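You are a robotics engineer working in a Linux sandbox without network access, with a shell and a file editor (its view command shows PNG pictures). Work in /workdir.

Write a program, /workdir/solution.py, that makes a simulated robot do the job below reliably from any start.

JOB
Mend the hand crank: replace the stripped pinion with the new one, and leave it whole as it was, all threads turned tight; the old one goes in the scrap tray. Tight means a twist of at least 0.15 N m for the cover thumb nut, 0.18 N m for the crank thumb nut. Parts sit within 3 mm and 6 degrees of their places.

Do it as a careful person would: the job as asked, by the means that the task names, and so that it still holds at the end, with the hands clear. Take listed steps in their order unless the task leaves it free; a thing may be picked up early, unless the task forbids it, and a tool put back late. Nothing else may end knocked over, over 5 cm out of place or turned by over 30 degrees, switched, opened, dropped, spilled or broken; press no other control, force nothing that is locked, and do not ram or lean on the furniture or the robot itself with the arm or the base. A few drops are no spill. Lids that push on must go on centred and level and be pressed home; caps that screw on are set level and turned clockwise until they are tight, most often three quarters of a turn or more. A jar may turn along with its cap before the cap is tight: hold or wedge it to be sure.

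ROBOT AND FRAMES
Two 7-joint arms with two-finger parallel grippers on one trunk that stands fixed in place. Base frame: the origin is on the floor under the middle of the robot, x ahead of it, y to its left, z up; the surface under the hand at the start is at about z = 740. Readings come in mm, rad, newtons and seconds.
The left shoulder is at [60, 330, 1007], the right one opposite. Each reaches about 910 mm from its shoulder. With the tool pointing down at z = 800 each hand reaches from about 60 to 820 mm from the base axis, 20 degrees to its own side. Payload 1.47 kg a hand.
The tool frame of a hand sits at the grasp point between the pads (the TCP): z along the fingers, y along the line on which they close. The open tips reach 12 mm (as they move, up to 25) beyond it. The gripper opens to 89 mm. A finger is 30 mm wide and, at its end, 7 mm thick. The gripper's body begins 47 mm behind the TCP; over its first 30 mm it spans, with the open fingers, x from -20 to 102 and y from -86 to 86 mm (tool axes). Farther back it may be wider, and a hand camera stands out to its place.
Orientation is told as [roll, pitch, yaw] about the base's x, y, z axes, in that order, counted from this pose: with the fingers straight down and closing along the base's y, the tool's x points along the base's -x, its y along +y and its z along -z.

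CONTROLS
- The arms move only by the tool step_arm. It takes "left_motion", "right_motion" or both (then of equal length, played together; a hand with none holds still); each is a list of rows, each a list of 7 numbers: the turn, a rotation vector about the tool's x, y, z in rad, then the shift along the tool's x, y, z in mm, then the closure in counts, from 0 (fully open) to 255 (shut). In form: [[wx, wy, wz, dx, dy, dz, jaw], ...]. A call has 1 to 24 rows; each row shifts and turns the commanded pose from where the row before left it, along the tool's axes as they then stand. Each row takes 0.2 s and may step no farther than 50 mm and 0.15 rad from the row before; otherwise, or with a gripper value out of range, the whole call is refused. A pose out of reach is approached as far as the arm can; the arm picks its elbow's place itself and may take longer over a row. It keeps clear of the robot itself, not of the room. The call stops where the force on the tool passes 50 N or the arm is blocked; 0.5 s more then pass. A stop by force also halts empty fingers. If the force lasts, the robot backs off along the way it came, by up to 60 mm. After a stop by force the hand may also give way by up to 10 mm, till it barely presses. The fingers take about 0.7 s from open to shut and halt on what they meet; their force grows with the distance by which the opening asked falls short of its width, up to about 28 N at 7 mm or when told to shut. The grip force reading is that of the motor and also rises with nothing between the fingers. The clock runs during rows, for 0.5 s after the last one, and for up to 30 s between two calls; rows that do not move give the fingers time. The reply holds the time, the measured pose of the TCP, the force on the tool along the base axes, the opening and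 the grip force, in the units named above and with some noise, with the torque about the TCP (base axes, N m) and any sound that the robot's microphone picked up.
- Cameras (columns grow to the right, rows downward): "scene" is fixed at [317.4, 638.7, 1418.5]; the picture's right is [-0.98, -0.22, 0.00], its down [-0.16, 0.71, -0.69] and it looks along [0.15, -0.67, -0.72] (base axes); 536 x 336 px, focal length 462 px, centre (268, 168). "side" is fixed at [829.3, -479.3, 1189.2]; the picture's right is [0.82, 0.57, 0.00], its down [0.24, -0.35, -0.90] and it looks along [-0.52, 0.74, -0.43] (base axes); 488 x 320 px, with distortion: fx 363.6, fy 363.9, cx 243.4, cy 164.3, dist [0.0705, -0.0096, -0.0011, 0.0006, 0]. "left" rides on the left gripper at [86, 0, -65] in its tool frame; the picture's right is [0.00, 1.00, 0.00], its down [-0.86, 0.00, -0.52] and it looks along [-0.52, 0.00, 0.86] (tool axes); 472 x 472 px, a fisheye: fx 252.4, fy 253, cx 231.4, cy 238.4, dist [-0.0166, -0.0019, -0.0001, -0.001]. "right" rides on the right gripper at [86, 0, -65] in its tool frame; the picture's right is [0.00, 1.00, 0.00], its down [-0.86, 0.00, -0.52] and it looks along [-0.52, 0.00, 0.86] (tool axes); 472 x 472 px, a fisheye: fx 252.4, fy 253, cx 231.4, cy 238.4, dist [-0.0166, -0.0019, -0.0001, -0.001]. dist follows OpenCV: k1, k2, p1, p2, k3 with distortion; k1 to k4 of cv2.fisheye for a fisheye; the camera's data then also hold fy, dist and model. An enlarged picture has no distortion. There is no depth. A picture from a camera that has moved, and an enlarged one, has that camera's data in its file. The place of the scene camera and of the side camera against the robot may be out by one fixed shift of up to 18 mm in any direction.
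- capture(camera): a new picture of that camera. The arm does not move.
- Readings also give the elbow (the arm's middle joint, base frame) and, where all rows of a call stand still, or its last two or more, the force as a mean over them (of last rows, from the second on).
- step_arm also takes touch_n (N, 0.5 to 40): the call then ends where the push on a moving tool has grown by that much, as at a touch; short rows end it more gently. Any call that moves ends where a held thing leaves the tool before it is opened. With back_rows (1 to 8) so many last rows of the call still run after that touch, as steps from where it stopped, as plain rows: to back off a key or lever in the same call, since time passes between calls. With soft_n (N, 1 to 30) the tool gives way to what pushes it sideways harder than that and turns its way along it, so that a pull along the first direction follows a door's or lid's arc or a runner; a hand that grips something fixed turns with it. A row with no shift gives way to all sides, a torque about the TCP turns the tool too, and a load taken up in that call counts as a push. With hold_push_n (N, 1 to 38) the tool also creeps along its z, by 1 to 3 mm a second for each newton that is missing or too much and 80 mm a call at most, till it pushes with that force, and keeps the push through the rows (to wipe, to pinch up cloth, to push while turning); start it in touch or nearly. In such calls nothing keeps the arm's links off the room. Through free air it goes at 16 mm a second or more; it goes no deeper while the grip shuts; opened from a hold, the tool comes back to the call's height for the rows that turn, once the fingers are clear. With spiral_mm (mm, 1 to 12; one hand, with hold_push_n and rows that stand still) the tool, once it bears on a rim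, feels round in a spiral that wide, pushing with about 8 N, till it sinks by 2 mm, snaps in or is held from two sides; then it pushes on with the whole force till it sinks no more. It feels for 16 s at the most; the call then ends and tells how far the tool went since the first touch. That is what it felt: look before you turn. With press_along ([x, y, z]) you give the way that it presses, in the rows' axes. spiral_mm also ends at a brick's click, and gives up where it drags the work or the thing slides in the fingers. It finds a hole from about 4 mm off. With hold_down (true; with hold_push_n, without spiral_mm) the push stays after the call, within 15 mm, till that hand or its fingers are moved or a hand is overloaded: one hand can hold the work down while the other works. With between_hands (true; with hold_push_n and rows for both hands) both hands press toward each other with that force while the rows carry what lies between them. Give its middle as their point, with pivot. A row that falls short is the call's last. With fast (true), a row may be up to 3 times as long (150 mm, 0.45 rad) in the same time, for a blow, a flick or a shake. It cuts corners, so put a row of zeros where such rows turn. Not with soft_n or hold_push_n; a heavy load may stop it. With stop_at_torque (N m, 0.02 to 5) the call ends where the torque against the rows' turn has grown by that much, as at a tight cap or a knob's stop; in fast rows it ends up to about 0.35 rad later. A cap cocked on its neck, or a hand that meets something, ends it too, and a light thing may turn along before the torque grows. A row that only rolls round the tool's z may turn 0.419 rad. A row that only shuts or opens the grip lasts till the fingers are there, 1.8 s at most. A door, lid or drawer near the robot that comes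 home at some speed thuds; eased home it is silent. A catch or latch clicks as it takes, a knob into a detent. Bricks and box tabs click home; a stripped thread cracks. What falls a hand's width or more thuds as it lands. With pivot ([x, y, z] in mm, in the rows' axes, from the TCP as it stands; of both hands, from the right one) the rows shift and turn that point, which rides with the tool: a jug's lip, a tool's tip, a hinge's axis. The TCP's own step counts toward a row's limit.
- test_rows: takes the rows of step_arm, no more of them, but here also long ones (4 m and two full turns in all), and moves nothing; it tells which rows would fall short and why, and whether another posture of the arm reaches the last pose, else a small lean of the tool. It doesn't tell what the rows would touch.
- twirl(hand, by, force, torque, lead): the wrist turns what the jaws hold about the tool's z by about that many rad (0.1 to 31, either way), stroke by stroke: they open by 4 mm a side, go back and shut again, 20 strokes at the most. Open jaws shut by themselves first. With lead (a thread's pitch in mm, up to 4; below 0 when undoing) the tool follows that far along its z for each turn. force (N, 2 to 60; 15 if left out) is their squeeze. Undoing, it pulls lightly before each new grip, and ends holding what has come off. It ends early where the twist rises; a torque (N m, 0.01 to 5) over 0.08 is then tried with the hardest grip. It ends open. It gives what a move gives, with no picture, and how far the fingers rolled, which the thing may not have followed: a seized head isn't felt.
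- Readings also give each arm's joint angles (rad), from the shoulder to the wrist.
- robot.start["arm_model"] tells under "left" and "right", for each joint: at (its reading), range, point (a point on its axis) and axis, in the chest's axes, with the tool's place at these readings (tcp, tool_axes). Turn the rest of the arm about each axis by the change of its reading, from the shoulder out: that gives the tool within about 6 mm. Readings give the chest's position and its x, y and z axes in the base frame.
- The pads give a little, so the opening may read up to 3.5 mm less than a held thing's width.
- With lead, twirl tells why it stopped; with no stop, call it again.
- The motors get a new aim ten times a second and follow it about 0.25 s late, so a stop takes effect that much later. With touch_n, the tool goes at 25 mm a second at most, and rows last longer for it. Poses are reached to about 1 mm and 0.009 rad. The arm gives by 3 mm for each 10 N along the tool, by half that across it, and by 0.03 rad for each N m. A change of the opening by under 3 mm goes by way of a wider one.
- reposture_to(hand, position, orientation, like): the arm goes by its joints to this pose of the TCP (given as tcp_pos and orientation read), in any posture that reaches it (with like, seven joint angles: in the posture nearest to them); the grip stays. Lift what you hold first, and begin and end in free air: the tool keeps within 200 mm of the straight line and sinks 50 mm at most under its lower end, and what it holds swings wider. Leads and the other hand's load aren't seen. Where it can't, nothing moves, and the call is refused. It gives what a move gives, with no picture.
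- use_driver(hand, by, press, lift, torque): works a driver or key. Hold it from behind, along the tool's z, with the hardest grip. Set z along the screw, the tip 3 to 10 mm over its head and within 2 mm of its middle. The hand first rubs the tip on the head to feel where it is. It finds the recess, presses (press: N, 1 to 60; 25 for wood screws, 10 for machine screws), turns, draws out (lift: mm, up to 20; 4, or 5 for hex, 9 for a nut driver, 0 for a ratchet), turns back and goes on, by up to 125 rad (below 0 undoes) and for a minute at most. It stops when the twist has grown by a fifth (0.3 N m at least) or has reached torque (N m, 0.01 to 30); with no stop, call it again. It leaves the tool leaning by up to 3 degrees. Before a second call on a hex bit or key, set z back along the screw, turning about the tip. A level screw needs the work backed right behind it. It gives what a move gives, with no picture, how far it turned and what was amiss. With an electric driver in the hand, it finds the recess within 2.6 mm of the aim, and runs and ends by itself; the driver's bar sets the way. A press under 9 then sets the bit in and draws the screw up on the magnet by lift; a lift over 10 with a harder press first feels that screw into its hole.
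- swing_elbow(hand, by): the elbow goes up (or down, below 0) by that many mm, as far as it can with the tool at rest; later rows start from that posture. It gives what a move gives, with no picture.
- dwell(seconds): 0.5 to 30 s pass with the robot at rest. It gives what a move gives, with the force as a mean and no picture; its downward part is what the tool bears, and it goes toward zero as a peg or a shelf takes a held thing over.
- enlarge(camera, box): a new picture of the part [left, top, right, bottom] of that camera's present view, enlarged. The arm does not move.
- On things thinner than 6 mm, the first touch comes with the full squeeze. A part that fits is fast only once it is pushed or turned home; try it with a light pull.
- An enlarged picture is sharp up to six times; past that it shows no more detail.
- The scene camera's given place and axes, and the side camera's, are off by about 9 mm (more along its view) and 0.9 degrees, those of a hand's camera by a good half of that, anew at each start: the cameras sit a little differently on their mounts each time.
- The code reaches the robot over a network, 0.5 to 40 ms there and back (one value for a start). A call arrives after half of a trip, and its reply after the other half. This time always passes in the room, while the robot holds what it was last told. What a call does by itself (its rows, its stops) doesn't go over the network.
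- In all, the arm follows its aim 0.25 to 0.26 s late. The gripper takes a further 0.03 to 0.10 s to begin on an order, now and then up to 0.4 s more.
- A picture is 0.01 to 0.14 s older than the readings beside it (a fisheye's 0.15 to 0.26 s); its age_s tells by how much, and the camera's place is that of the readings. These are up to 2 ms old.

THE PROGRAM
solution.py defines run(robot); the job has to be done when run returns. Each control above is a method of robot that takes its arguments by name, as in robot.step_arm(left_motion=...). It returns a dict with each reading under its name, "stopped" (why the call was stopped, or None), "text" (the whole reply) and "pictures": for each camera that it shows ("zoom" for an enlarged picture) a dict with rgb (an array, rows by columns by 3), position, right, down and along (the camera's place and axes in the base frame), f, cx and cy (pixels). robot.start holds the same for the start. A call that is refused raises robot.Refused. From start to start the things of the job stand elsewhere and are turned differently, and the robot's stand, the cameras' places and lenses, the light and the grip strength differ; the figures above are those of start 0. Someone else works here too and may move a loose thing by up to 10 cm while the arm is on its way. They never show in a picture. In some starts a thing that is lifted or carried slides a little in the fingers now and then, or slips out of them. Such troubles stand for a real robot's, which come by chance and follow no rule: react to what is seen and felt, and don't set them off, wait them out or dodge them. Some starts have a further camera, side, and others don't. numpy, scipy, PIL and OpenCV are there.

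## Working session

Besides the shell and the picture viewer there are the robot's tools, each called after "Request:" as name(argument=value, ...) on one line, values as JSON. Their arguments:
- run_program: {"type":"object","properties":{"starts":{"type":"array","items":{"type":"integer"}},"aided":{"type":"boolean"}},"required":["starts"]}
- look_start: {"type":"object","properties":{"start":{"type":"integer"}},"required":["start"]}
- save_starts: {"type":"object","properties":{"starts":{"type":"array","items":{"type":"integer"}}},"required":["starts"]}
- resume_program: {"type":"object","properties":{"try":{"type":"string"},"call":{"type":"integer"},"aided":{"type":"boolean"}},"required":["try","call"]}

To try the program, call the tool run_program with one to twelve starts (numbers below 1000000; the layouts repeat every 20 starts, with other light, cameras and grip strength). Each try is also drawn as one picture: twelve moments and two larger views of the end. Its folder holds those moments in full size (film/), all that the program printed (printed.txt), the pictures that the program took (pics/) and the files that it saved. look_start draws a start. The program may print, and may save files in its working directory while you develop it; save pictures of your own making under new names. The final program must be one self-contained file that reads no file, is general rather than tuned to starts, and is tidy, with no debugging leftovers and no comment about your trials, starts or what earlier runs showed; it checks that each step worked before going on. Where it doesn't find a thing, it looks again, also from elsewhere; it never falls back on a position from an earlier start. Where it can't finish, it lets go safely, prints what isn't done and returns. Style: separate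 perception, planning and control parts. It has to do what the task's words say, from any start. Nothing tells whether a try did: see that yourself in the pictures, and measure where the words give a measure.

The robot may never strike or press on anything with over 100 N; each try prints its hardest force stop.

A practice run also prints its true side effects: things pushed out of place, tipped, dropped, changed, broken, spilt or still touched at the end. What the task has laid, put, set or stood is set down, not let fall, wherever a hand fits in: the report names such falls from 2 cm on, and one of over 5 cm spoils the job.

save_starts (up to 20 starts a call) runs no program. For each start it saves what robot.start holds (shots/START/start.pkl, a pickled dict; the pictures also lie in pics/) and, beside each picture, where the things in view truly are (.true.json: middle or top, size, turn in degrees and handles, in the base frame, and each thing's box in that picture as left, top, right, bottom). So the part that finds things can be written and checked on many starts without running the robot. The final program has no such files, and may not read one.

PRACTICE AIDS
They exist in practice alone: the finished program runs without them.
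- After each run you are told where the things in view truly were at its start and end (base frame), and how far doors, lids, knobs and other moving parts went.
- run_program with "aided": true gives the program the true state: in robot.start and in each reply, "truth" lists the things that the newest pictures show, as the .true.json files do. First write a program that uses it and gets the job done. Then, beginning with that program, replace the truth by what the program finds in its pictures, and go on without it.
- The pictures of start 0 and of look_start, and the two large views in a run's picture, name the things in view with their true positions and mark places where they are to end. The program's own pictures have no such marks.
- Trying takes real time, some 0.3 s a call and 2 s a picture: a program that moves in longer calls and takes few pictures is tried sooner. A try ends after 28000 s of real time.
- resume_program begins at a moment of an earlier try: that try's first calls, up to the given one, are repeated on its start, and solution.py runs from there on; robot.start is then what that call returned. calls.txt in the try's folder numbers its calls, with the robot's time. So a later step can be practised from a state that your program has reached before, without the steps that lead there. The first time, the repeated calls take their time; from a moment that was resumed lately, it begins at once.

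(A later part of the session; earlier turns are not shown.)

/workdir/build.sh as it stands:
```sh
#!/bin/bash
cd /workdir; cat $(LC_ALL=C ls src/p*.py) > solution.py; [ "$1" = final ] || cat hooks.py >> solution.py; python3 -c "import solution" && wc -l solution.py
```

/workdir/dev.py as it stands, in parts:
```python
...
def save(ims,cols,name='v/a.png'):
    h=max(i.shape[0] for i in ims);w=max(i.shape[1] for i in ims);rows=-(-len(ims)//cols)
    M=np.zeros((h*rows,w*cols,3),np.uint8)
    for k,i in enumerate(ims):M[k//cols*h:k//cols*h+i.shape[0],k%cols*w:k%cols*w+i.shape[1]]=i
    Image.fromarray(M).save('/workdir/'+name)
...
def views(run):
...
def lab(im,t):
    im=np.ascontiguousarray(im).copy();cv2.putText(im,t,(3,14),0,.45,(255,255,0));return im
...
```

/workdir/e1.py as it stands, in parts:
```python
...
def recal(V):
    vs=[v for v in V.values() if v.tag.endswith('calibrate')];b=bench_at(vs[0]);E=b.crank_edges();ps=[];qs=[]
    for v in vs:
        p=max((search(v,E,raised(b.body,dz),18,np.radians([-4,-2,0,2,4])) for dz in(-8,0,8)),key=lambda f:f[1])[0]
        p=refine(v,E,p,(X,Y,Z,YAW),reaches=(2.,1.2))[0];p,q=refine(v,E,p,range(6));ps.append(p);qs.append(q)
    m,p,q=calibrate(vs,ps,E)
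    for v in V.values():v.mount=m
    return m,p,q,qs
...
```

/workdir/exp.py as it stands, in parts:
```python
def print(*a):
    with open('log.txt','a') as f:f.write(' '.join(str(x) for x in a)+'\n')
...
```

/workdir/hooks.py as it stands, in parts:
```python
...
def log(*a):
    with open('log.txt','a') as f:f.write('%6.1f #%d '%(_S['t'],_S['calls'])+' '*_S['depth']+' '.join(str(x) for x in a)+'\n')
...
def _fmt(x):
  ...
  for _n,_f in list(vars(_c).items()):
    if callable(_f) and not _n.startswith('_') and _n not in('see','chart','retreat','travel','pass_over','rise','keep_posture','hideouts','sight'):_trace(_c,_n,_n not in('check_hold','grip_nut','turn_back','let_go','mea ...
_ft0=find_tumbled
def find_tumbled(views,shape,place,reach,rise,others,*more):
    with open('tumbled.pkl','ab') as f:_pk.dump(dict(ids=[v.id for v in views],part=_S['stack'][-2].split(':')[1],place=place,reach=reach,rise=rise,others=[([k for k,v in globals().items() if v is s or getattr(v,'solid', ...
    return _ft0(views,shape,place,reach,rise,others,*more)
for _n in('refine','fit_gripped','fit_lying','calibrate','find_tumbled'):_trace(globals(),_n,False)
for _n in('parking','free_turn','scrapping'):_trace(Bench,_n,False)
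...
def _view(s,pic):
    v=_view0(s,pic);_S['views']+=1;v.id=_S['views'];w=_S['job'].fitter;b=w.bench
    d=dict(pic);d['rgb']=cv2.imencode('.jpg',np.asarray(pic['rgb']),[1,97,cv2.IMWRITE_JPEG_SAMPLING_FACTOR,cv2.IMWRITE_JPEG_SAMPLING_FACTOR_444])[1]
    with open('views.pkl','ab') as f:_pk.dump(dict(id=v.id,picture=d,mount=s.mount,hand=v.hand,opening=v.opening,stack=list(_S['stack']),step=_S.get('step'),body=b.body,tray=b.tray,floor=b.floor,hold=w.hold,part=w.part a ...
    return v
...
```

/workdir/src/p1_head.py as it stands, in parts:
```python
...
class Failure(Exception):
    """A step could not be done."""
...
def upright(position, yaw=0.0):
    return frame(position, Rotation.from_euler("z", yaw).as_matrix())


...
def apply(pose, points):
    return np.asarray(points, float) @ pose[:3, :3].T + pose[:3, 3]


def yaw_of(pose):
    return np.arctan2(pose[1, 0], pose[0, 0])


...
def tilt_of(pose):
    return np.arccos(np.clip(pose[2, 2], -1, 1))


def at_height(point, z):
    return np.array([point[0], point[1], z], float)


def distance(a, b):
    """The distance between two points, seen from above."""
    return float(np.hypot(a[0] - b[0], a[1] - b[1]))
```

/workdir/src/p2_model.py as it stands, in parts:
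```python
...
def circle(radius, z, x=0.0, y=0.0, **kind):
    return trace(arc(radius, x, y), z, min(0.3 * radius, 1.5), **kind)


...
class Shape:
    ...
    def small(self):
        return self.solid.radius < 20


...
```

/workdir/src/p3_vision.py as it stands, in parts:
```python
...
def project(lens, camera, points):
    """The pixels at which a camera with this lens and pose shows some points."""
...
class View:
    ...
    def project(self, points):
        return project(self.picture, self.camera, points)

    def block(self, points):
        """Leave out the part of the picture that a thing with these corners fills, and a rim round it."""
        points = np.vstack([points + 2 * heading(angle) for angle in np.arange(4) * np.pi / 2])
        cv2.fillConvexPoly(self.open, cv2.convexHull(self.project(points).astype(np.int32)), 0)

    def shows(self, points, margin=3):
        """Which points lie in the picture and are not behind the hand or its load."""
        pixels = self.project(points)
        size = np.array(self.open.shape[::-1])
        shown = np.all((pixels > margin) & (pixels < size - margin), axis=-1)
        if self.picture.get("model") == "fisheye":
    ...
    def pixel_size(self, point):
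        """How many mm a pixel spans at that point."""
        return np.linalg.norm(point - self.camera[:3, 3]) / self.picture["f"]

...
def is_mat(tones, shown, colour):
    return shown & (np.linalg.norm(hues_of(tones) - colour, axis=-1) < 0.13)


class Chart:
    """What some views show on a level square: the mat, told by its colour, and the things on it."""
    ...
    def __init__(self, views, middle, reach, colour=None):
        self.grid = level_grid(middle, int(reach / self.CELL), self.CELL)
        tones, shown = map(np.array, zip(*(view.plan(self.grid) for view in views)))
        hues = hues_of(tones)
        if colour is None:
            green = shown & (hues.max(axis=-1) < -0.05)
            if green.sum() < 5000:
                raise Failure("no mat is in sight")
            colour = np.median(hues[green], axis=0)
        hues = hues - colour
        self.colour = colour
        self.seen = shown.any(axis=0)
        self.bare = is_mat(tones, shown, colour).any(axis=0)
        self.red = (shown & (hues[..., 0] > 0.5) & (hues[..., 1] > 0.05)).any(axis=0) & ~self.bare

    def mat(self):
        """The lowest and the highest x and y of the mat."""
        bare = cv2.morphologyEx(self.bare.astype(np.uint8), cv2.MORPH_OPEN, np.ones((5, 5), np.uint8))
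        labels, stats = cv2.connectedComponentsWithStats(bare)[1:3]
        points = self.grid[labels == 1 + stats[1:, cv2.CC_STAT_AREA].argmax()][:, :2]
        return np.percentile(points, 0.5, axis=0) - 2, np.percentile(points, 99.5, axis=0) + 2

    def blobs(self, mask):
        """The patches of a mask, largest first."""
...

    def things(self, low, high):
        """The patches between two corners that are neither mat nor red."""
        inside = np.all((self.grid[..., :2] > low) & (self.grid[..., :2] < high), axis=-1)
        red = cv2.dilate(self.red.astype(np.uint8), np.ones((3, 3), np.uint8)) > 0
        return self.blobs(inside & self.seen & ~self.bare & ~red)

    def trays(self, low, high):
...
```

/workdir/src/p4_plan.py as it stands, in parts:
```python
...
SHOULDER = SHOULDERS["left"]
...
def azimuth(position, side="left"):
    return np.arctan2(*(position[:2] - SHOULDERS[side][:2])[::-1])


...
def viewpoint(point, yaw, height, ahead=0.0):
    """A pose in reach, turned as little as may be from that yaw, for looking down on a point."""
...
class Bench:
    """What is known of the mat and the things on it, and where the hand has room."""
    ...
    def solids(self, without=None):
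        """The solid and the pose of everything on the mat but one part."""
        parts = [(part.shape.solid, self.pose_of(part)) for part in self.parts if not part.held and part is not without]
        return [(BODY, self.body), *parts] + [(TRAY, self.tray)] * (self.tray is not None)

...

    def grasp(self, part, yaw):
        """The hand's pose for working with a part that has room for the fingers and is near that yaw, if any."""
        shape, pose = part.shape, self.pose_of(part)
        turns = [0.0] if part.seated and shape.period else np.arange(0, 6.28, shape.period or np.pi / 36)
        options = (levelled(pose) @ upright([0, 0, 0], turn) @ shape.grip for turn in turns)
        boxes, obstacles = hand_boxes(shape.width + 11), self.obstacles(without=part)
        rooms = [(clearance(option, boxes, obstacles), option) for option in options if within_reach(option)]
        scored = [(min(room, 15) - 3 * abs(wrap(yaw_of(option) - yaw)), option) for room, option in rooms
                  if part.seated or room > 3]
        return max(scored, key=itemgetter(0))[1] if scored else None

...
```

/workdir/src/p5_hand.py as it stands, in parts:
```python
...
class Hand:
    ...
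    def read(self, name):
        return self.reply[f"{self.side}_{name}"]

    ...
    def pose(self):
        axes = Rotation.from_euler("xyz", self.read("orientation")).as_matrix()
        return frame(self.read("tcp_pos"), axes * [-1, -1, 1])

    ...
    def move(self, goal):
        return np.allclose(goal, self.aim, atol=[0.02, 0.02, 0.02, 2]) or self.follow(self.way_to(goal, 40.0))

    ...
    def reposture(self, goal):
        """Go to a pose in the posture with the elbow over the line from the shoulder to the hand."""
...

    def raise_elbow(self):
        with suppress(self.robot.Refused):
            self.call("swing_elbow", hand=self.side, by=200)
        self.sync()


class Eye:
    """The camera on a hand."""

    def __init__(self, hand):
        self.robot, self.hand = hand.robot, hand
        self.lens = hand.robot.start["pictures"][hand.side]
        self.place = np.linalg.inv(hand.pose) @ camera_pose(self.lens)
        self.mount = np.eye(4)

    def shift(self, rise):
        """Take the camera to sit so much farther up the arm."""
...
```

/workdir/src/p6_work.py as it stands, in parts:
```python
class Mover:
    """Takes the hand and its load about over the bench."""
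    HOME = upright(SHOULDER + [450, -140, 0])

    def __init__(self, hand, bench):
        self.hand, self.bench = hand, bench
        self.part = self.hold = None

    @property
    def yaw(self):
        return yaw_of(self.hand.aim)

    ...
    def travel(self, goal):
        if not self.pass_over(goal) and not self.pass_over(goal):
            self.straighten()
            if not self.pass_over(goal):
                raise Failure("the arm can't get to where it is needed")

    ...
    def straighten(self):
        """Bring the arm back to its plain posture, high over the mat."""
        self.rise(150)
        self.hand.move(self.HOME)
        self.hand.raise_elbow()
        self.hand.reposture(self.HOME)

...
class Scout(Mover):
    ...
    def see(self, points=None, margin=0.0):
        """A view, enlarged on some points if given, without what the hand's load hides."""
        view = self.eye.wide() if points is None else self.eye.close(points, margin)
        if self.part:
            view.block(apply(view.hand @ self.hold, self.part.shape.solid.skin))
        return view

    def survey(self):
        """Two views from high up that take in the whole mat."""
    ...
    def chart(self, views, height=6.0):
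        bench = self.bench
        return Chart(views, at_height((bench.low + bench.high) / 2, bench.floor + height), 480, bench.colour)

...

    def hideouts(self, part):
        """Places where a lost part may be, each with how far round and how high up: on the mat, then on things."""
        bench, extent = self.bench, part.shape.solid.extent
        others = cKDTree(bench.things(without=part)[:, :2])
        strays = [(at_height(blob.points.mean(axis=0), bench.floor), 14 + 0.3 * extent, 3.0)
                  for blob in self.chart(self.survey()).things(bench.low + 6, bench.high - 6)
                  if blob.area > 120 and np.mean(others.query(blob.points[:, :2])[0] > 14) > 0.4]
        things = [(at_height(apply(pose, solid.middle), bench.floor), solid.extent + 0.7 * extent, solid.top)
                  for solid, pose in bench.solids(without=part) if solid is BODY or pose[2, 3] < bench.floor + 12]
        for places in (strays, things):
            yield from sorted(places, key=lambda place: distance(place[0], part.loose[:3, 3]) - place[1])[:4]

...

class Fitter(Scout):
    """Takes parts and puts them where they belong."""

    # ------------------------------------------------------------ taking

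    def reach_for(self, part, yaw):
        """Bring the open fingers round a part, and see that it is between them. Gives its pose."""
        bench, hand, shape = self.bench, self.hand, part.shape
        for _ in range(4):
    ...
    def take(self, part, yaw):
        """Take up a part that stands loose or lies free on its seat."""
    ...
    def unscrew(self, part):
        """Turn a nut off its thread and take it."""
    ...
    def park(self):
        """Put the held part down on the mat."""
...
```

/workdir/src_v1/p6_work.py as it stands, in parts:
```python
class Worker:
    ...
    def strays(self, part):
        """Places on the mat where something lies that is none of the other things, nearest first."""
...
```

```bash
cd /workdir && sed -n 331,600p src/p6_work.py
```

```text
            bench.clutter = np.vstack([bench.clutter, place + [0, 0, 20]])
        raise Failure(f"the {self.part.name} can't be put down")

    def take_off(self, part):
        """Take a part off the crank, if it is still there, and put it aside."""
        if part.seated:
            self.unscrew(part) if part.shape.lead else self.take(part, yaw_of(self.bench.body))
            self.park()

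    def scrap(self, part):
        """Put a part in the scrap tray."""
        bench = self.bench
        self.find_tray()
        for _ in range(5):
            if not part.held:
                self.take(part, self.yaw)
            self.set_down(*bench.scrapping(part.shape, self.hold, self.yaw))
            self.find_tray()
            if not part.held and bench.in_tray(part.loose[:3, 3]):
                return
        raise Failure(f"the {part.name} can't be put in the tray")

    # ------------------------------------------------------------ putting on

    def press_on(self, goal):
        """Push the held part down to a pose, giving way sideways to its post. Tells whether it got there."""
        hand = self.hand
        for _ in range(3):
            before = hand.pose[2, 3]
            hand.feel(raised(hand.aim, goal[2, 3] - 3 - hand.aim[2, 3]), 6.0, 1.0)
            if hand.pose[2, 3] < goal[2, 3] + 1.5:
                return True
            if hand.pose[2, 3] > before - 0.3:
                break
            hand.sync()
            hand.feel(raised(hand.aim, 0.5))
        return False

    def slide_on(self, yaw, depth):
        """Slide the held part so far on to its post, with the hand as near to that yaw as the part allows.

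        Tells whether it went on; it is not tried with a part that has slid in the fingers.
        """
        bench, hand, part = self.bench, self.hand, self.part
        for spread in (0.0, 1.2, 2.2):
            self.travel(raised(bench.placing(part, self.hold, yaw), part.shape.entry + 20))
            if not (self.check_hold() and holds_well(part.shape, self.hold)):
                return False
            if not self.measure_seat():
                self.measure_crank(yaw)
                self.travel(raised(bench.placing(part, self.hold, yaw), part.shape.entry + 20))
            mouth = raised(bench.placing(part, self.hold, yaw), part.shape.entry)
            for angle in np.arange(5 if spread else 1) * 0.8 * np.pi:
                start = frame(spread * heading(angle)) @ mouth
                steps = ((8, 8.0), (4, 2.0), (2, 2.0)) if angle == 0 else ((2, 2.0),)
                if all(hand.feel(raised(start, rise), step=step) for rise, step in steps) \
                        and self.press_on(raised(start, -depth)):
                    return True
                hand.feel(raised(hand.aim, max(mouth[2, 3] + 3 - hand.aim[2, 3], 1)), force=15)
        return False

    def bring(self, part, yaw, depth):
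        """Take a loose part and slide it on to its post; if that fails, put it down and take it anew."""
        for _ in range(4):
            self.measure_crank(yaw)
            self.take(part, yaw)
            if self.slide_on(yaw, depth):
                return
            self.park()
        raise Failure(f"the {part.name} doesn't go on")

    def fit(self, part):
        """Put a loose part on its seat, and see it sit."""
        self.bring(part, yaw_of(self.bench.body), part.shape.entry)
        left = self.hand.pose @ self.hold
        self.let_go(None)
        pose = self.sight(part.shape, left)
        self.retreat()
        if pose is not None and not sits(part, self.bench.body, pose):
            part.loose = pose
            raise Lost(f"the {part.name} doesn't sit")

    def run_down(self, part, pose, low, high):
        """Turn a nut down its thread till it meets its seat. Gives its pose there, or where it binds."""
        shape, seat, stops = part.shape, self.bench.pose_of(part)[2, 3], 0
        for _ in range(int(90 / (high - low))):
            self.turn_back(shape, high)
            pose = self.grip_nut(part, pose)
            near = pose[2, 3] < seat + 1.5
            stopped = self.hand.roll(low - high, shape.lead, step=0.14 if near else 0.415, stop_at_torque=0.14)
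            stops = stops + 1 if stopped else 0
            if stops > (0 if near else 2):
                break
        return pose

    def tighten(self, part, pose, low, high):
        """Turn a nut on in small steps till the wrist feels well over the torque asked. Tells whether it did."""
        hand, shape = self.hand, part.shape
        for _ in range(5):
            self.turn_back(shape, high)
            pose = self.grip_nut(part, pose)
            if not sits(part, self.bench.body, pose):
                return False
            felt = [0.0] * 6
            for _ in range(int(min(high - low, 3.0) / 0.1)):
                hand.roll(-0.1)
                felt.append(hand.read("wrist_torque")[2])
                if np.mean(felt[-2:]) > shape.torque + 0.06 or np.mean(felt[-6:]) > shape.torque + 0.02:
                    return True
        return False

    def screw_on(self, part):
        """Set a loose nut on its thread and turn it tight; if it binds, take it off and begin again."""
        hand, shape = self.hand, part.shape
        for _ in range(3):
            low, high = self.bench.free_turn(part)
            self.bring(part, high, 3.5)
            pose = hand.pose @ self.hold
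            with suppress(Lost):
                hand.roll(low - high, shape.lead, pose[:3, 3], stop_at_torque=0.15)
            self.let_go(None)
            pose = self.run_down(part, pose, low, high)
            tight = self.tighten(part, pose, low, high)
            hand.set_opening(shape.width + 8)
            self.retreat()
            if tight:
                return
            part.loose = pose
            self.unscrew(part)
            self.park()
        raise Failure(f"the {part.name} doesn't turn tight")

    # ------------------------------------------------------------ setting right

    def stand_back(self):
        """Draw the hand up and away from where a part was lost."""
        hand = self.hand
        if self.part:
            pose = hand.pose @ self.hold
            self.let_go(upright(at_height(pose[:3, 3], self.bench.floor), yaw_of(pose)))
        self.retreat(40)
        self.rise(160)
        hand.set_opening(OPENINGS[-1])
        self.keep_posture()

    def rescue(self, part, tried):
        """Take a part however it lies, by a grasp unlike those tried, and put it down as upright as may be."""
        hand = self.hand
        for grasp, width, opening in self.bench.rescues(part):
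            if any(np.allclose(grasp, other, atol=[0.25, 0.25, 0.25, 10]) for other in tried):
                continue
            tried.append(grasp)
            hand.set_opening(opening)
            if self.pass_over(backed_off(grasp, 40)):
                break
        else:
            raise Failure(f"the hand can't get at the {part.name}")
        if hand.feel(backed_off(grasp, 40), step=8.0) and hand.feel(backed_off(grasp, 8), step=8.0):
            hand.feel(grasp, 3.0, 1.5)
            if np.linalg.norm(hand.pose[:3, 3] - grasp[:3, 3]) < 4 and hand.grip(width):
                pose = frame(hand.pose[:3, 1] * (hand.pose[:3, 1] @ (hand.pose - grasp)[:3, 3])) @ part.loose
                if self.lift(part, pose, part.shape.entry + 3, 12):
                    self.park()
                    return
        hand.set_opening(opening)
        raise Lost(f"the {part.name} was not caught")

    def recover(self, part):
        """Find a part that is not where it should be, and get it to stand on the mat where the hand can work."""
        bench, tried = self.bench, []
        for _ in range(10):
            with suppress(Lost):
                self.stand_back()
                self.locate(part)
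                pose, upright_ = part.loose, tilt_of(part.loose) < 0.25
                if upright_ and pose[2, 3] < bench.floor + 3.5 and not bench.in_tray(pose[:3, 3]):
                    part.loose = upright(at_height(pose[:3, 3], bench.floor), yaw_of(pose))
                    if bench.grasp(part, self.yaw) is not None:
                        return
                if upright_ and part.shape.lead and distance(pose[:3, 3], (bench.body @ part.seat)[:3, 3]) < 3:
                    part.loose = levelled(pose)
                    self.unscrew(part)
                    return self.park()
                return self.rescue(part, tried)
        raise Failure(f"the {part.name} can't be set upright")

    def give_up(self):
        """Put down what the hand holds and take it clear of everything."""
        with suppress(Failure):
            if self.part:
                self.park()
        if self.part:
            with suppress(Failure):
                self.hand.feel(raised(self.hand.aim, -200), step=8.0)
        self.hand.set_opening(self.hand.opening + 10)
        self.retreat()
        self.rise(200)


class Job:
    """The steps of the repair, in their order."""

    def __init__(self, robot):
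        self.bench = Bench()
        self.fitter, self.idle_hand = Fitter(Hand(robot, "left"), self.bench), Hand(robot, "right")

    def steps(self):
        bench, fitter = self.bench, self.fitter
        off = bench.crank_nut, bench.crank_arm, *bench.cover_nuts, bench.cover
        return [("finding the things", self.look_round),
                *((f"taking off the {part.name}", partial(self.persist, fitter.take_off, part)) for part in off),
                ("scrapping the stripped pinion", partial(self.persist, fitter.scrap, bench.old_pinion)),
                *((f"putting on the {part.name}",
                   partial(self.persist, fitter.screw_on if part.shape.lead else fitter.fit, part))
                  for part in (bench.new_pinion, *off[::-1])),
                ("checking the crank", self.inspect)]

    def persist(self, action, part):
        """Do something with a part; whenever the part gets lost, recover it and begin again."""
        for _ in range(7):
            self.fitter.keep_posture()
            with suppress(Lost):
                return action(part)
            self.fitter.recover(part)
        raise Failure(f"the {part.name} keeps getting away")

    def look_round(self):
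        bench, scout, hand = self.bench, self.fitter, self.idle_hand
        rest = at_height(SHOULDERS["right"] + 330 * heading(-0.7), max(hand.pose[2, 3], 1060))
        hand.move(upright(rest, yaw_of(hand.pose) - 0.7 - azimuth(hand.pose[:3, 3], "right")))
        scout.hand.reposture(upright([470, 310, 1010]))
        views = []
        for _ in range(2):
            views += scout.survey()
            chart = scout.chart(views)
            bench.colour, (bench.low, bench.high) = chart.colour, chart.mat()
        scout.find_crank(views)
        scout.calibrate()
        scout.touch_off()
        for view in views:
            view.mount = scout.eye.mount
        chart = scout.chart(views)
        bench.low, bench.high = chart.mat()
        trays = scout.chart(views[-2:], TRAY.top).trays(bench.low, bench.high)
        crank = cKDTree(apply(bench.body, BODY.skin)[:, :2])
        small = [blob for blob in chart.things(bench.low + 6, bench.high - 6)
                 if blob.area < 1500 and crank.query(blob.pose[:2, 3])[0] > 15]
        if not trays or not small:
            raise Failure("the scrap tray or the new pinion is not to be seen")
        bench.tray = raised(trays[0].pose, -TRAY.top)
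        small.sort(key=lambda blob: abs(blob.size - 25).sum())
        bench.new_pinion.loose = upright(at_height(small[0].pose[:3, 3], bench.floor))
        bench.clutter = np.vstack([bench.clutter] + [blob.points[::3] + [0, 0, 16] for blob in small[1:]])

    def inspect(self):
        self.fitter.measure_crank(yaw_of(self.bench.body))
        self.fitter.rise(200)


def run(robot):
    job = Job(robot)
    steps = job.steps()
    for done, (name, step) in enumerate(steps):
        try:
            step()
        except (Failure, robot.Refused) as failure:
            job.fitter.give_up()
            print(f"Stopped: {failure}. Not done: {'; '.join(name for name, _ in steps[done:])}.")
            return
```

```bash
cd /workdir && cat ev.sh rg.sh lg.sh sv.py dev.py t7.py; ls runs | tail -12; ./ev.sh 025 | cut -c1-220 | head -80
```

```text
#!/bin/bash
# events of a run
for d in runs/$1*; do echo "== $d $(tail -1 $d/log.txt | cut -c1-40) $(head -c 150 $d/printed.txt)"; grep -h '!!\|CHAOS\|REFUSED\|CRASH\|find_tumbled\|> rescue\|= False\|> straighten' $d/log.txt | grep -v "< lift" | sed 's/  */ /g' | cut -c1-${2:-150}; done
#!/bin/bash
# rg.sh run firstcall lastcall [width]
awk -v a=$2 -v b=$3 '{n=substr($2,2)+0; if(n>=a&&n<=b)print}' runs/$1/log.txt | sed 's/  */ /g; s/the force on the tool changed by as much.*/touch/; s/stopped in //; s/(left hand)//; s/\[ /[/g' | cut -c1-${4:-170}
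#!/bin/bash
# lg.sh run step [width]
sed -n "/===== $2 /,/===== $(($2+1)) /p" runs/$1/log.txt | sed 's/  */ /g; s/the force on the tool changed by as much.*/touch/; s/stopped in //; s/(left hand)//' | cut -c1-${3:-190}
import sys
exec(open('/workdir/dev.py').read())
V=views(sys.argv[1]);ids=eval(sys.argv[2]);sc=float(sys.argv[4]) if len(sys.argv)>4 else .67
save([lab(cv2.resize(V[i].picture['rgb'],None,fx=sc,fy=sc,interpolation=cv2.INTER_AREA),'%d s%d %s'%(i,V[i].step,V[i].tag.split('/')[-1])) for i in ids if i in V],int(sys.argv[3]))
import glob,pickle
for f in sorted(glob.glob('/workdir/src/p[1-4]*.py')): exec(compile(open(f).read(),f,'exec'))
from PIL import Image
DOWN=np.diag([-1.,1,-1])
def load(d):return pickle.load(open(d+'/log.pkl','rb'))
def tool_of(p):return frame(p['tcp'],Rotation.from_euler('xyz',p['ori']).as_matrix()@DOWN)
def mk(p,mount=np.eye(4)):return View(p,mount,(tool_of(p),p['width']))
def T(L,name):
    for p in L:
        for t in p['truth'] or []:
            if t['name']==name:return t
def draw(view,edges,pose,scale=2,img=None,col=(255,0,255)):
    im=cv2.resize(np.ascontiguousarray(view.picture['rgb']),None,fx=scale,fy=scale,interpolation=cv2.INTER_CUBIC) if img is None else img
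    P=apply(pose,edges.points);u=edges.facing(pose,view.camera[:3,3])&view.shows(P)
    for q in view.project(P[u]):cv2.circle(im,tuple(np.round((q*scale-.5)*8).astype(int)),int(8*max(1,scale*.6)),col,-1,cv2.LINE_AA,3)
    return im
def ortho(view,pose,z,mid,half,cell,tick=10):
    g=level_grid([*mid,z],int(half/cell),cell);g=g[::-1]
    im=np.clip(np.exp(view.sample(view.project(apply(pose,g))))-20,0,255)
    im=(255*(im/255)**.7).astype(np.uint8).copy();n=len(g)
    for k in range(-200,200,tick):
        c=int(round((k-g[0,0,0])/cell));r=int(round((g[0,0,1]-k)/cell))
        if 0<=c<n:cv2.putText(im,str(k),(c-8,12),0,.35,(0,255,255))
        if 0<=r<n:cv2.putText(im,str(k),(0,r+3),0,.35,(0,255,255))
        for k2 in range(-200,200,tick):
            r=int(round((g[0,0,1]-k2)/cell))
            if 0<=c<n and 0<=r<n:cv2.drawMarker(im,(c,r),(255,0,0),0,5)
    return im
def save(ims,cols,name='v/a.png'):
    h=max(i.shape[0] for i in ims);w=max(i.shape[1] for i in ims);rows=-(-len(ims)//cols)
    M=np.zeros((h*rows,w*cols,3),np.uint8)
    for k,i in enumerate(ims):M[k//cols*h:k//cols*h+i.shape[0],k%cols*w:k%cols*w+i.shape[1]]=i
    Image.fromarray(M).save('/workdir/'+name)
np.set_printoptions(precision=2,suppress=True,linewidth=200)

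def views(run):
    out={}
    with open('/workdir/runs/%s/views.pkl'%run,'rb') as f:
        while True:
            try:d=pickle.load(f)
            except EOFError:break
            d['picture']['rgb']=cv2.imdecode(d['picture']['rgb'],1)
            v=View(d['picture'],d['mount'],d['hand'],d['opening']);v.d=d;v.run=run;v.tag='/'.join(x.split(':')[0] for x in d['stack']);v.step=d['step'];out[d['id']]=v
    return out
def lab(im,t):
    im=np.ascontiguousarray(im).copy();cv2.putText(im,t,(3,14),0,.45,(255,255,0));return im
def PP(p):
    return '(%.2f %.2f %.2f | %.1f %.1f %.1f)'%(*p[:3,3],*np.degrees(Rotation.from_matrix(p[:3,:3]).as_euler('xyz')))
gam=lambda im,g=.6:(255*(im/255.)**g).astype(np.uint8)
def fitin(im,n=380):
    s=n/max(im.shape[:2]);return cv2.resize(im,None,fx=s,fy=s,interpolation=cv2.INTER_AREA)
import time,sys,os
exec(open('/workdir/dev.py').read())
SH={'crank thumb nut':CRANK_NUT,'cover thumb nut':COVER_NUT,'crank arm':CRANK_ARM,'gear cover':COVER,'stripped pinion':PINION,'new pinion':PINION}
def loadall(f):
    out=[]
    if os.path.exists(f):
      with open(f,'rb') as h:
        while True:
            try:out.append(pickle.load(h))
            except EOFError:break
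    return out
def cases(pat):
    for d in sorted(glob.glob('/workdir/runs/'+pat)):
        r=d.split('/')[-1];T_=loadall(d+'/tumbled.pkl')
        if r.startswith('024'):
            V=views(r);ids=[i for i,v in V.items() if v.tag=='drop']
            for k in range(0,len(ids),4):
                vs=[V[i] for i in ids[k:k+4]];name=vs[0].d['stack'][0][5:];cam=vs[0].camera[:3,3]
                t=min((t for v in vs for t in v.d['truth'] if t['name']==name),key=lambda t:distance(t['centre'],cam))
                yield dict(run=r,vs=vs,part=name,place=at_height(np.array(t['centre'])+[9,-7,0],vs[0].d['floor']),reach=14+.3*SH[name].solid.extent,rise=3.,others=[],t=t)
        elif T_:
            V=views(r)
            for c in T_:
                vs=[V[i] for i in c['ids']];g=globals()
                c['others']=[(getattr(g[n],'solid',g[n]),p) for n,p in c['others']]
                ts=[t for v in vs[::-1] for t in v.d['truth'] or [] if t['name']==c['part'] and distance(t['centre'],c['place'])<c['reach']+5 and not any(s is SH[c['part']].solid and np.linalg.norm(apply(p,s.middle)-t['centre'])<6 for s,p in c['others'])]
                yield dict(c,run=r,vs=vs,t=ts[0] if ts else None)
def thumb(c,p,k=1,n=220):
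    sh=SH[c['part']];v=c['vs'][k];s=3 if v.pixel_size(p[:3,3])>.3 else 1
    im=draw(v,sh.solid.contour(apply(np.linalg.inv(p),v.camera[:3,3])),p,scale=s,col=(255,0,255)) if s==1 else cv2.resize(v.picture['rgb'],None,fx=s,fy=s)
    if s>1:
        e=sh.solid.contour(apply(np.linalg.inv(p),v.camera[:3,3]))
        for q in v.project(apply(p,e.points)):cv2.circle(im,tuple((q*s).astype(int)),1,(255,0,255),-1)
    m=c['t']['centre'] if c['t'] else apply(p,sh.solid.middle);q=(v.project(np.array(m,float))*s).astype(int);h=int(s*(26 if sh.small else 80)/v.pixel_size(p[:3,3]))
    im=cv2.copyMakeBorder(im,h,h,h,h,0);q=np.clip(q,0,np.array(im.shape[1::-1])-2*h-1)
    return fitin(im[q[1]:q[1]+2*h,q[0]:q[0]+2*h],n)
if __name__=='__main__':
  ims=[];flt=eval('lambda c,i:'+(sys.argv[2] if len(sys.argv)>2 else 'True'))
  for i,c in enumerate(cases(sys.argv[1])):
    if not flt(c,i):continue
    sh=SH[c['part']];t0=time.time();p,m=find_tumbled(c['vs'],c['vs'][0].d['colour'],sh,c['place'],c['reach'],c['rise'],c['others']);t=c['t']
    e='none' if not t else 'z%.0f tilt %.0f/%.0f err %s'%(t['centre'][2]-c['place'][2],t.get('tilt') or 0,np.degrees(tilt_of(p)),(apply(p,sh.solid.middle)-t['centre']).round(0))
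    print(i,c['run'][:3]+c['run'][9:],'v%d'%c['vs'][0].d['id'],c['part'][:9],'R%.0f'%c['reach'],'m=%.2f'%m,e,'%.0fs'%(time.time()-t0),flush=True)
    if t:ims.append(lab(thumb(c,p),str(i)))
  if ims:save(ims,7)
022_start26
022_start27
023_start21
023_start26
023_start27
024_start21
024_start26
024_start27
025_start29
025_start30
025_start31
025_start32
== runs/025_start29 1067.5 #792 END cpu 44 
 428.6 #319 > straighten 
 599.3 #458 !! find Lost the cover thumb nut is not where it was in screw_on/bring/take/reach_for/find
 629.9 #481 < find_tumbled [v79 v80 v81 v82] COVER_NUT [568.36 390.51 751.9 ] 18.26 3.00 [[ (490. = [(568.8 387.0 751.3 | 3.1 1.8 63.4) 0.91]
== runs/025_start30  971.7 #744 END cpu 37 
== runs/025_start31 1359.4 #960 END cpu 130 
 308.6 #226 !! set_down Lost a part slipped out of the fingers in take_off/park/set_down
 339.9 #250 < find_tumbled [v39 v40 v41 v42] COVER_NUT [623.98 320.57 751.9 ] 116.21 88.00 [[ (62 = [(516.3 359.4 752.7 | 0.9 21.6 1.0) 0.35]
 363.2 #265 < find_tumbled [v43 v44 v45 v46] COVER_NUT [688. 164.05 751.9 ] 24.94 16.00 [[ (624 = [(686.8 163.6 752.0 | -1.8 0.2 -45.2) -0.04]
 384.1 #277 < find_tumbled [v47 v48 v49 v50] COVER_NUT [521.78 359.66 751.9 ] 25.03 14.00 [[ (624 = [(520.7 360.7 751.9 | -0.6 4.4 -53.1) 0.29]
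 404.7 #290 < find_tumbled [v51 v52 v53 v54] COVER_NUT [585.48 471.19 751.9 ] 74.18 62.00 [[ (624 = [(606.0 521.5 785.3 | 0.5 21.3 -76.8) -0.53]
 437.1 #310 < find_tumbled [v57 v58 v59 v60] COVER_NUT [584.91 216.51 751.9 ] 18.26 3.00 [[ (624. = [(581.7 208.6 764.5 | 68.3 53.7 140.7) 0.52]
 458.6 #323 < find_tumbled [v61 v62 v63 v64] COVER_NUT [623.98 320.57 751.9 ] 116.21 88.00 [[ (62 = [(517.5 358.3 752.4 | 12.2 12.0 59.2) 0.36]
 483.7 #338 < find_tumbled [v65 v66 v67 v68] COVER_NUT [688. 164.05 751.9 ] 24.94 16.00 [[ (624 = [(686.6 163.5 766.8 | -176.0 12.7 160.6) 0.01]
 503.9 #350 < find_tumbled [v69 v70 v71 v72] COVER_NUT [521.78 359.66 751.9 ] 25.03 14.00 [[ (624 = [(520.3 360.1 751.9 | -3.2 3.4 -52.4) 0.27]
 524.8 #363 < find_tumbled [v73 v74 v75 v76] COVER_NUT [585.48 471.19 751.9 ] 74.18 62.00 [[ (624 = [(613.3 515.0 790.7 | 6.6 33.3 -171.4) -0.33]
 524.8 #363 > rescue cover thumb nut []
 551.4 #373 !! set_down Lost a part slipped out of the fingers in recover/rescue/park/set_down
 583.1 #397 < find_tumbled [v79 v80 v81 v82] COVER_NUT [558.03 163.1 751.9 ] 18.26 3.00 [[ (624. = [(559.3 163.2 765.2 | -178.1 3.3 44.9) 0.78]
 583.1 #397 > rescue cover thumb nut [(589.8 225.7 786.0 | -4.7 -27.2 -108.4)]
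 606.4 #408 < check_hold = False
 612.0 #413 > straighten 
 853.6 #594 !! find Lost the gear cover is not where it was in fit/bring/take/reach_for/find
 881.6 #616 < find_tumbled [v116 v117 v118 v119] COVER [566.22 143.74 751.9 ] 32.51 3.00 [[ (623. = [(572.5 157.4 751.6 | 0.1 -0.1 -111.8) 0.68]
== runs/025_start32 1103.5 #832 END cpu 46 
 60.2 #41 > straighten 
 733.2 #559 < press_on = False
 743.7 #571 < press_on = False
 905.5 #689 !! slide_on Lost a part slipped out of the fingers in screw_on/bring/slide_on
 934.1 #712 < find_tumbled [v112 v113 v114 v115] CRANK_NUT [572.5 205.01 752.1 ] 18.53 3.00 [[ ( = [(572.7 206.0 765.3 | -177.0 0.7 114.2) 0.74]
 934.1 #712 > rescue crank thumb nut []
 958.6 #723 < check_hold = False
```

```bash
cd /workdir && python3 - <<'E'
exec(open('/workdir/dev.py').read())
V=views('025_start31')
print([(i,v.tag[-20:]) for i,v in V.items() if 'survey' in v.tag])
save([lab(V[i].picture['rgb'],str(i)) for i in (37,38,55,56)],4)
E
```

```text
[(1, 'survey'), (2, 'survey'), (3, 'survey'), (4, 'survey'), (37, 'ecover/locate/survey'), (38, 'ecover/locate/survey'), (55, 'ecover/locate/survey'), (56, 'ecover/locate/survey'), (77, 'ecover/locate/survey'), (78, 'ecover/locate/survey'), (114, 'ecover/locate/survey'), (115, 'ecover/locate/survey')]
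```

View /workdir/v/a.png

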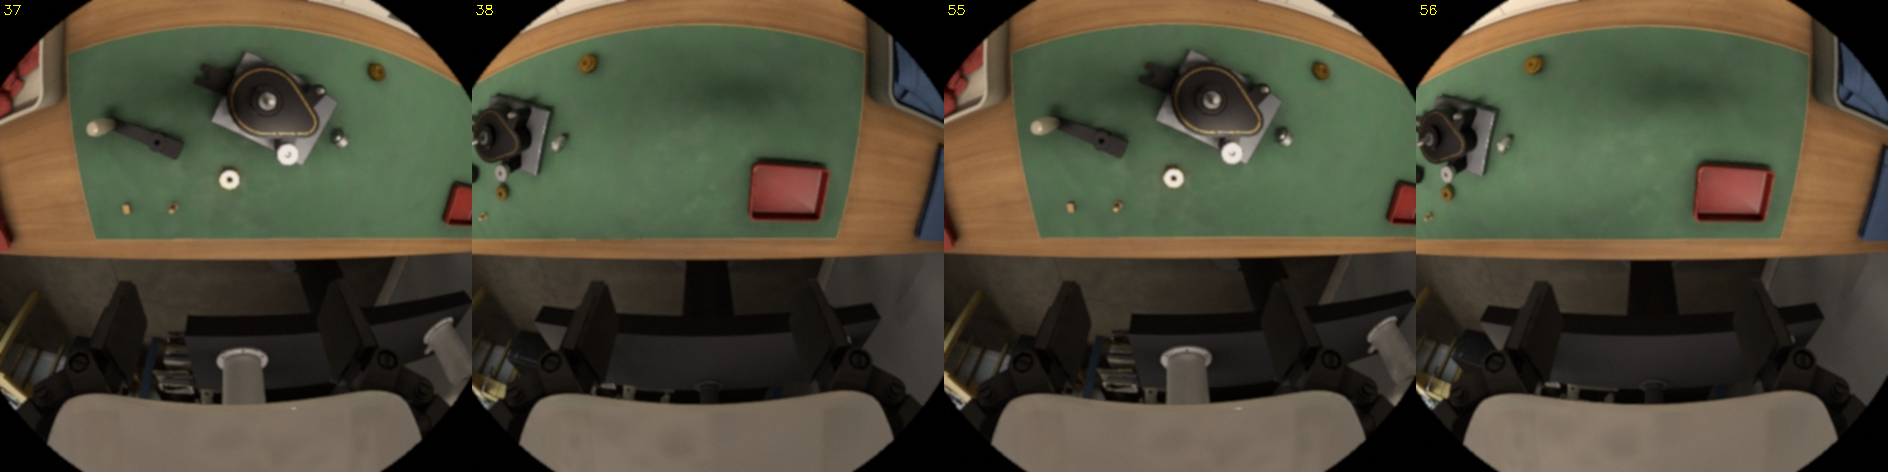

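```bash
cd /workdir && python3 - <<'E'
import re
p='src/p3_vision.py';s=open(p).read()
s=s.replace('''        cv2.fillConvexPoly(self.open, cv2.convexHull(self.project(points).astype(np.int32)), 0)
''','''        cv2.fillConvexPoly(self.open, cv2.convexHull(self.project(points).astype(np.int32)), 0)

    def block_round(self, points, radius):
        """Leave out the parts of the picture that balls of this radius round some points fill."""
        for point, pixel in zip(points, self.project(points).astype(int)):
            cv2.circle(self.open, pixel.tolist(), round(radius / self.pixel_size(point)), 0, -1)
''')
s=s.replace('''        self.bare = is_mat(tones, shown, colour).any(axis=0)
''','''        bare = is_mat(tones, shown, colour)
        contrast = np.array([cv2.morphologyEx(tone[..., 1], cv2.MORPH_GRADIENT, np.ones((3, 3))) for tone in tones])
        self.bare = bare.any(axis=0)
        self.marked = (shown & (~bare | (contrast > 0.3))).any(axis=0)
''')
s=s.replace('''    def things(self, low, high):
        """The patches between two corners that are neither mat nor red."""
        inside = np.all((self.grid[..., :2] > low) & (self.grid[..., :2] < high), axis=-1)
        red = cv2.dilate(self.red.astype(np.uint8), np.ones((3, 3), np.uint8)) > 0
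        return self.blobs(inside & self.seen & ~self.bare & ~red)
''','''    def inside(self, low, high):
        return np.all((self.grid[..., :2] > low) & (self.grid[..., :2] < high), axis=-1)

    def things(self, low, high):
        """The patches between two corners that are neither mat nor red in any view."""
        red = cv2.dilate(self.red.astype(np.uint8), np.ones((3, 3), np.uint8)) > 0
        return self.blobs(self.inside(low, high) & self.seen & ~self.bare & ~red)

    def traces(self, low, high):
        """The patches between two corners where any view shows something other than plain mat."""
        return self.blobs(self.inside(low, high) & self.marked)
''')
open(p,'w').write(s)
E
cat > t11.py <<'E'
import sys
exec(open('/workdir/dev.py').read())
def bench_of(d):
    b=Bench();b.body,b.tray,b.floor,b.colour,b.low,b.high=(d[k] for k in('body','tray','floor','colour','low','high'))
    for p,l,h in zip(b.parts,d['loose'],d['held']):p.loose,p.held=l,h
    return b
ims=[]
for r in sorted(glob.glob('/workdir/runs/'+sys.argv[1])):
    r=r.split('/')[-1];V=views(r);ids=[i for i,v in V.items() if 'locate/survey' in v.tag]
    for k in range(0,len(ids),2):
        vs=[V[i] for i in ids[k:k+2]];d=vs[0].d;b=bench_of(d);name=[x for x in d['stack'] if x.startswith('locate')][0][7:]
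        ps=[p for p in b.parts if p.name==name and p.loose is not None];p=ps[0]
        if len(ps)>1:p=max(ps,key=lambda p:min(distance(t['centre'],p.loose[:3,3]) for v in vs for t in v.d['truth'] if t['name']==name))
        for v in vs:v.block_round(b.things(without=p),6)
        c=Chart(vs,at_height((b.low+b.high)/2,b.floor+6),480,b.colour);B=c.traces(b.low+6,b.high-6)
        print(r,ids[k],name,[(x.pose[:2,3].round(0).tolist(),int(x.area)) for x in B[:7]],'T',[np.round(t['centre']).tolist() for t in vs[-1].d['truth']+vs[0].d['truth'] if t['name']==name][:2])
        im=np.stack([c.marked*255,c.seen*80,c.inside(b.low+6,b.high-6)*120],-1).astype(np.uint8)[30:-30,150:-150]
        ims.append(lab(im,r[-2:]+' %d'%ids[k]))
save(ims,10)
E
python3 t11.py '025*'
```

```text
025_start29 77 cover thumb nut [([570.0, 386.0], 1004), ([429.0, 442.0], 556), ([431.0, 511.0], 320)] T [[569.0, 387.0, 759.0], [602.0, 168.0, 759.0]]
025_start31 37 cover thumb nut [([585.0, 218.0], 772), ([476.0, 445.0], 496), ([479.0, 512.0], 288)] T [[567.0, 297.0, 806.0], [584.0, 217.0, 765.0]]
025_start31 55 cover thumb nut [([585.0, 217.0], 744), ([478.0, 445.0], 480), ([479.0, 512.0], 280)] T [[567.0, 297.0, 806.0], [584.0, 217.0, 765.0]]
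025_start31 77 cover thumb nut [([558.0, 164.0], 760), ([478.0, 445.0], 520), ([479.0, 512.0], 288)] T [[567.0, 297.0, 806.0], [559.0, 163.0, 759.0]]
025_start31 114 gear cover [([563.0, 143.0], 11496), ([477.0, 444.0], 488), ([479.0, 512.0], 280)] T [[568.0, 146.0, 769.0], [568.0, 146.0, 769.0]]
025_start32 110 crank thumb nut [([571.0, 205.0], 940), ([480.0, 395.0], 512), ([482.0, 463.0], 292), ([516.0, -98.0], 36), ([668.0, 152.0], 36)] T [[571.0, 205.0, 759.0], [571.0, 205.0, 759.0]]
```

View /workdir/v/a.png

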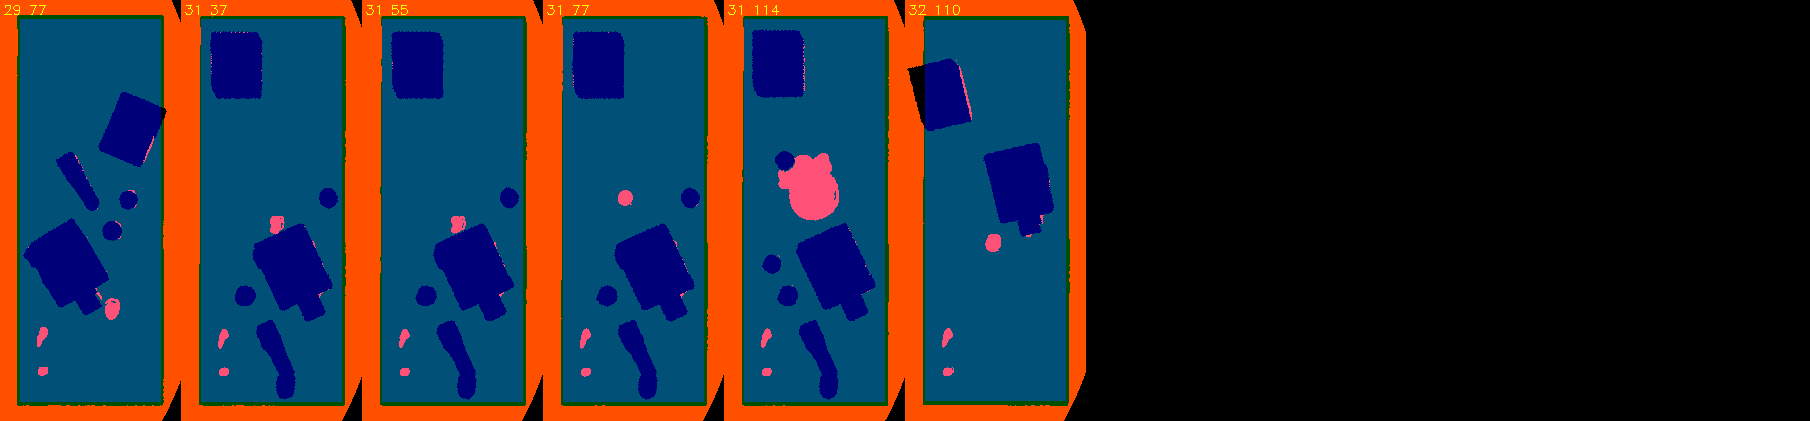

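```bash
cd /workdir && python3 - <<'E'
p='src/p6_work.py';s=open(p).read()
a=s.index('    def hideouts(self, part):');b=s.index('class Fitter(Scout):')
s=s[:a]+'''    def strays(self, views, part=None):
        """The patches on the mat that no known thing, other than that part, accounts for."""
        bench = self.bench
        for view, (solid, pose) in product(views, bench.solids(without=part)):
            view.block_round(apply(pose, solid.skin), 6)
        clutter = cKDTree(bench.clutter[:, :2])
        return [blob for blob in self.chart(views).traces(bench.low + 6, bench.high - 6)
                if blob.area > 100 and np.mean(clutter.query(blob.points[:, :2])[0] > 8) > 0.4]

    def locate(self, part):
        """Search for a part, from several sides at each place where it may be, till it is seen how it lies."""
        bench, best = self.bench, (None, 0.0)
        for aside in (0.0, 0.6):
            for place, reach, rise in bench.hideouts(part, self.strays(self.survey(), part)):
                views, middle = [], place + [0, 0, 8 + rise / 2]
                for turn, ahead in ((0, 0), (1.2, 90), (0, 110), (-1.2, 90)):
                    self.travel(viewpoint(middle, azimuth(place) + turn + aside, 200, ahead))
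                    views.append(self.see(np.array([middle]), reach + part.shape.solid.extent))
                found = find_tumbled(views, bench.colour, part.shape, place, reach, rise, bench.solids(without=part))
                best = max(best, found, key=itemgetter(1))
                if best[1] > 0.62:
                    break
            if best[1] > 0.5:
                part.loose = best[0]
                return
        raise Failure(f"the {part.name} is not to be found")


'''+s[b:]
s=s.replace('''    HOME = upright(SHOULDER + [450, -140, 0])
''','''    WAYPOINT, HOME = upright(SHOULDER + [450, -140, 0]), upright(SHOULDER + [410, -20, 0])
''')
s=s.replace('''        self.hand.move(self.HOME)
        self.hand.raise_elbow()
''','''        self.hand.move(self.WAYPOINT)
''')
s=s.replace("scout.hand.reposture(upright([470, 310, 1010]))","scout.hand.reposture(scout.HOME)")
s=s.replace('''            for angle in np.arange(5 if spread else 1) * 0.8 * np.pi:
''','''            for angle in np.arange(5 if spread else 3) * 0.8 * np.pi:
''')
s=s.replace('''        if part.seated:
            self.unscrew(part) if part.shape.lead else self.take(part, yaw_of(self.bench.body))
            self.park()
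''','''        if not part.seated:
            return
        if part.shape.lead:
            self.unscrew(part)
        else:
            self.take(part, yaw_of(self.bench.body))
        self.park()
''')
s=s.replace('''                pose, upright_ = part.loose, tilt_of(part.loose) < 0.25
                if upright_ and pose''','''                pose, stands = part.loose, tilt_of(part.loose) < 0.25
                if stands and pose''').replace("if upright_ and part.shape.lead","if stands and part.shape.lead")
s=s.replace('''        bench.clutter = np.vstack([bench.clutter] + [blob.points[::3] + [0, 0, 16] for blob in small[1:]])
''','''        for blob in scout.strays(views[-2:]):
            bench.clutter = np.vstack([bench.clutter, blob.points[::3] + [0, 0, 16]])
''')
open(p,'w').write(s)
p='src/p5_hand.py';s=open(p).read()
a=s.index('\n    def raise_elbow');b=s.index('\n\nclass Eye')
s=s[:a]+s[b:]
open(p,'w').write(s)
p='src/p4_plan.py';s=open(p).read()
s=s.replace('''    def grasp(self, part, yaw):''','''    def hideouts(self, part, strays):
        """Places where a lost part may be, each with how far round and how high up: on the mat, then on things."""
        last, tile, things = at_height(part.loose[:3, 3], self.floor), 56.0, self.things(without=part)
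        reach = 14 + 0.3 * part.shape.solid.extent
        on_mat = [(at_height(blob.points.mean(axis=0), self.floor), reach, 3.0) for blob in strays]
        tiles = np.round((things - last) / tile) * [tile, tile, 0] + last
        on_things = [(place, tile / 2 + 4, things[np.all(tiles == place, axis=1), 2].max() - self.floor)
                     for place in np.unique(tiles, axis=0)]
        return [hideout for hideouts, most in ((on_mat, 4), (on_things, 12))
                for hideout in sorted(hideouts, key=lambda hideout: distance(hideout[0], last))[:most]]

    def grasp(self, part, yaw):''')
open(p,'w').write(s)
p='hooks.py';s=open(p).read()
s=s.replace("def find_tumbled(views,shape,place,reach,rise,others,*more):","def find_tumbled(views,colour,shape,place,reach,rise,others):").replace("return _ft0(views,shape,place,reach,rise,others,*more)","r=_ft0(views,colour,shape,place,reach,rise,others);log('< find_tumbled v%d'%views[0].id,_fmt(shape),place.round(0),'R%.0f H%.0f'%(reach,rise),'=',_fmt(r));return r")
s=s.replace("'calibrate','find_tumbled')","'calibrate')").replace("'hideouts','sight')","'strays','sight')").replace("low=b.low,high=b.high)","low=b.low,high=b.high,clutter=b.clutter)")
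open(p,'w').write(s)
E
./build.sh && python3 -c "
from scipy.spatial import cKDTree
import numpy as np
print(cKDTree(np.empty((0,2))).query(np.zeros((2,2))))"; cat t9.py | head -40
```

```text
1947 solution.py
(array([inf, inf]), array([0, 0]))
import time
exec(open('/workdir/dev.py').read())
def bench(run,k):
    c=pickle.load(open('runs/%s/ck%d.pkl'%(run,k),'rb'));b=Bench();vars(b).update(c['bench'])
    for p,d in zip(b.parts,c['parts']):vars(p).update(d)
    return b
def tm(name,f):
    t=time.time();r=f();print('%s %.2fs'%(name,time.time()-t),end=' ');return r
for run in('019_start21','019_start26'):
    b=bench(run,1);print(tm('ft',lambda:np.round(b.free_turn(b.crank_nut),2)),len(b.obstacles()))
    for k,part in((2,1),(3,2),(5,4),(6,5)):
        b=bench(run,k);p=b.parts[part];g=tm('grasp',lambda:b.grasp(p,0.));print(PP(g),'clr %.1f'%clearance(g,hand_boxes(p.shape.width+11),b.obstacles(p)),end=' ')
        if p.shape.lead:print(np.round(b.free_turn(p),2),end=' ')
        hold=np.linalg.inv(g)@b.pose_of(p);p.held=True;print(holds_well(p.shape,hold),tm('park',lambda:b.parking(p.shape,hold,p.shape.width,g)))
    print(tm('scrap',lambda:b.scrapping(p.shape,hold,0.)),PP(b.tray))
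    b=bench(run,7);pl=b.parking(PINION,hold,24,g)[0]
    for part,rot in((0,[0,np.pi,0]),(0,[np.pi/2,0,0]),(6,[0,np.pi/2,0]),(1,[np.pi/2,0,0]),(4,[np.pi,0,0]),(2,[.3,.2,0])):
        p=b.parts[part];keep=p.loose;T_=twist([0,0,0,*rot]);sk=apply(T_,p.shape.solid.skin);p.loose=frame(pl-at_height(apply(T_,p.shape.solid.middle),sk[:,2].min()))@T_
        r=tm('resc',lambda:next(b.rescues(p),None))
        if r:
            hold2=np.linalg.inv(r[0])@p.loose;print(PP(r[0]),end=" ");p.held=True;pk=tm('park',lambda:b.parking(p.shape,hold2,r[1],r[0]));p.held=False;s=standing(p.shape,hold2,*pk)
            print(p.name,r[1:],'->',PP(s),'tilt %.0f'%np.degrees(tilt_of(s@hold2)),'tips %.1f'%(apply(s,filling(hand_boxes(r[1])))[:,2].min()-b.floor))
        else:print(p.name,None)
        p.loose=keep
    R=tm('relief',lambda:Relief(b.obstacles(),b.floor+12));bulk=tm('fill',lambda:filling(hand_boxes(40)));w=tm('route',lambda:R.route(sweep(g,upright(pl+[0,0,28]),1.,12),bulk,25));print([round(x[2,3]) for x in w])
```

```bash
cd /workdir && echo '{"chaos":0.15}' > cfg.json && ./build.sh
```

```text
1947 solution.py
```

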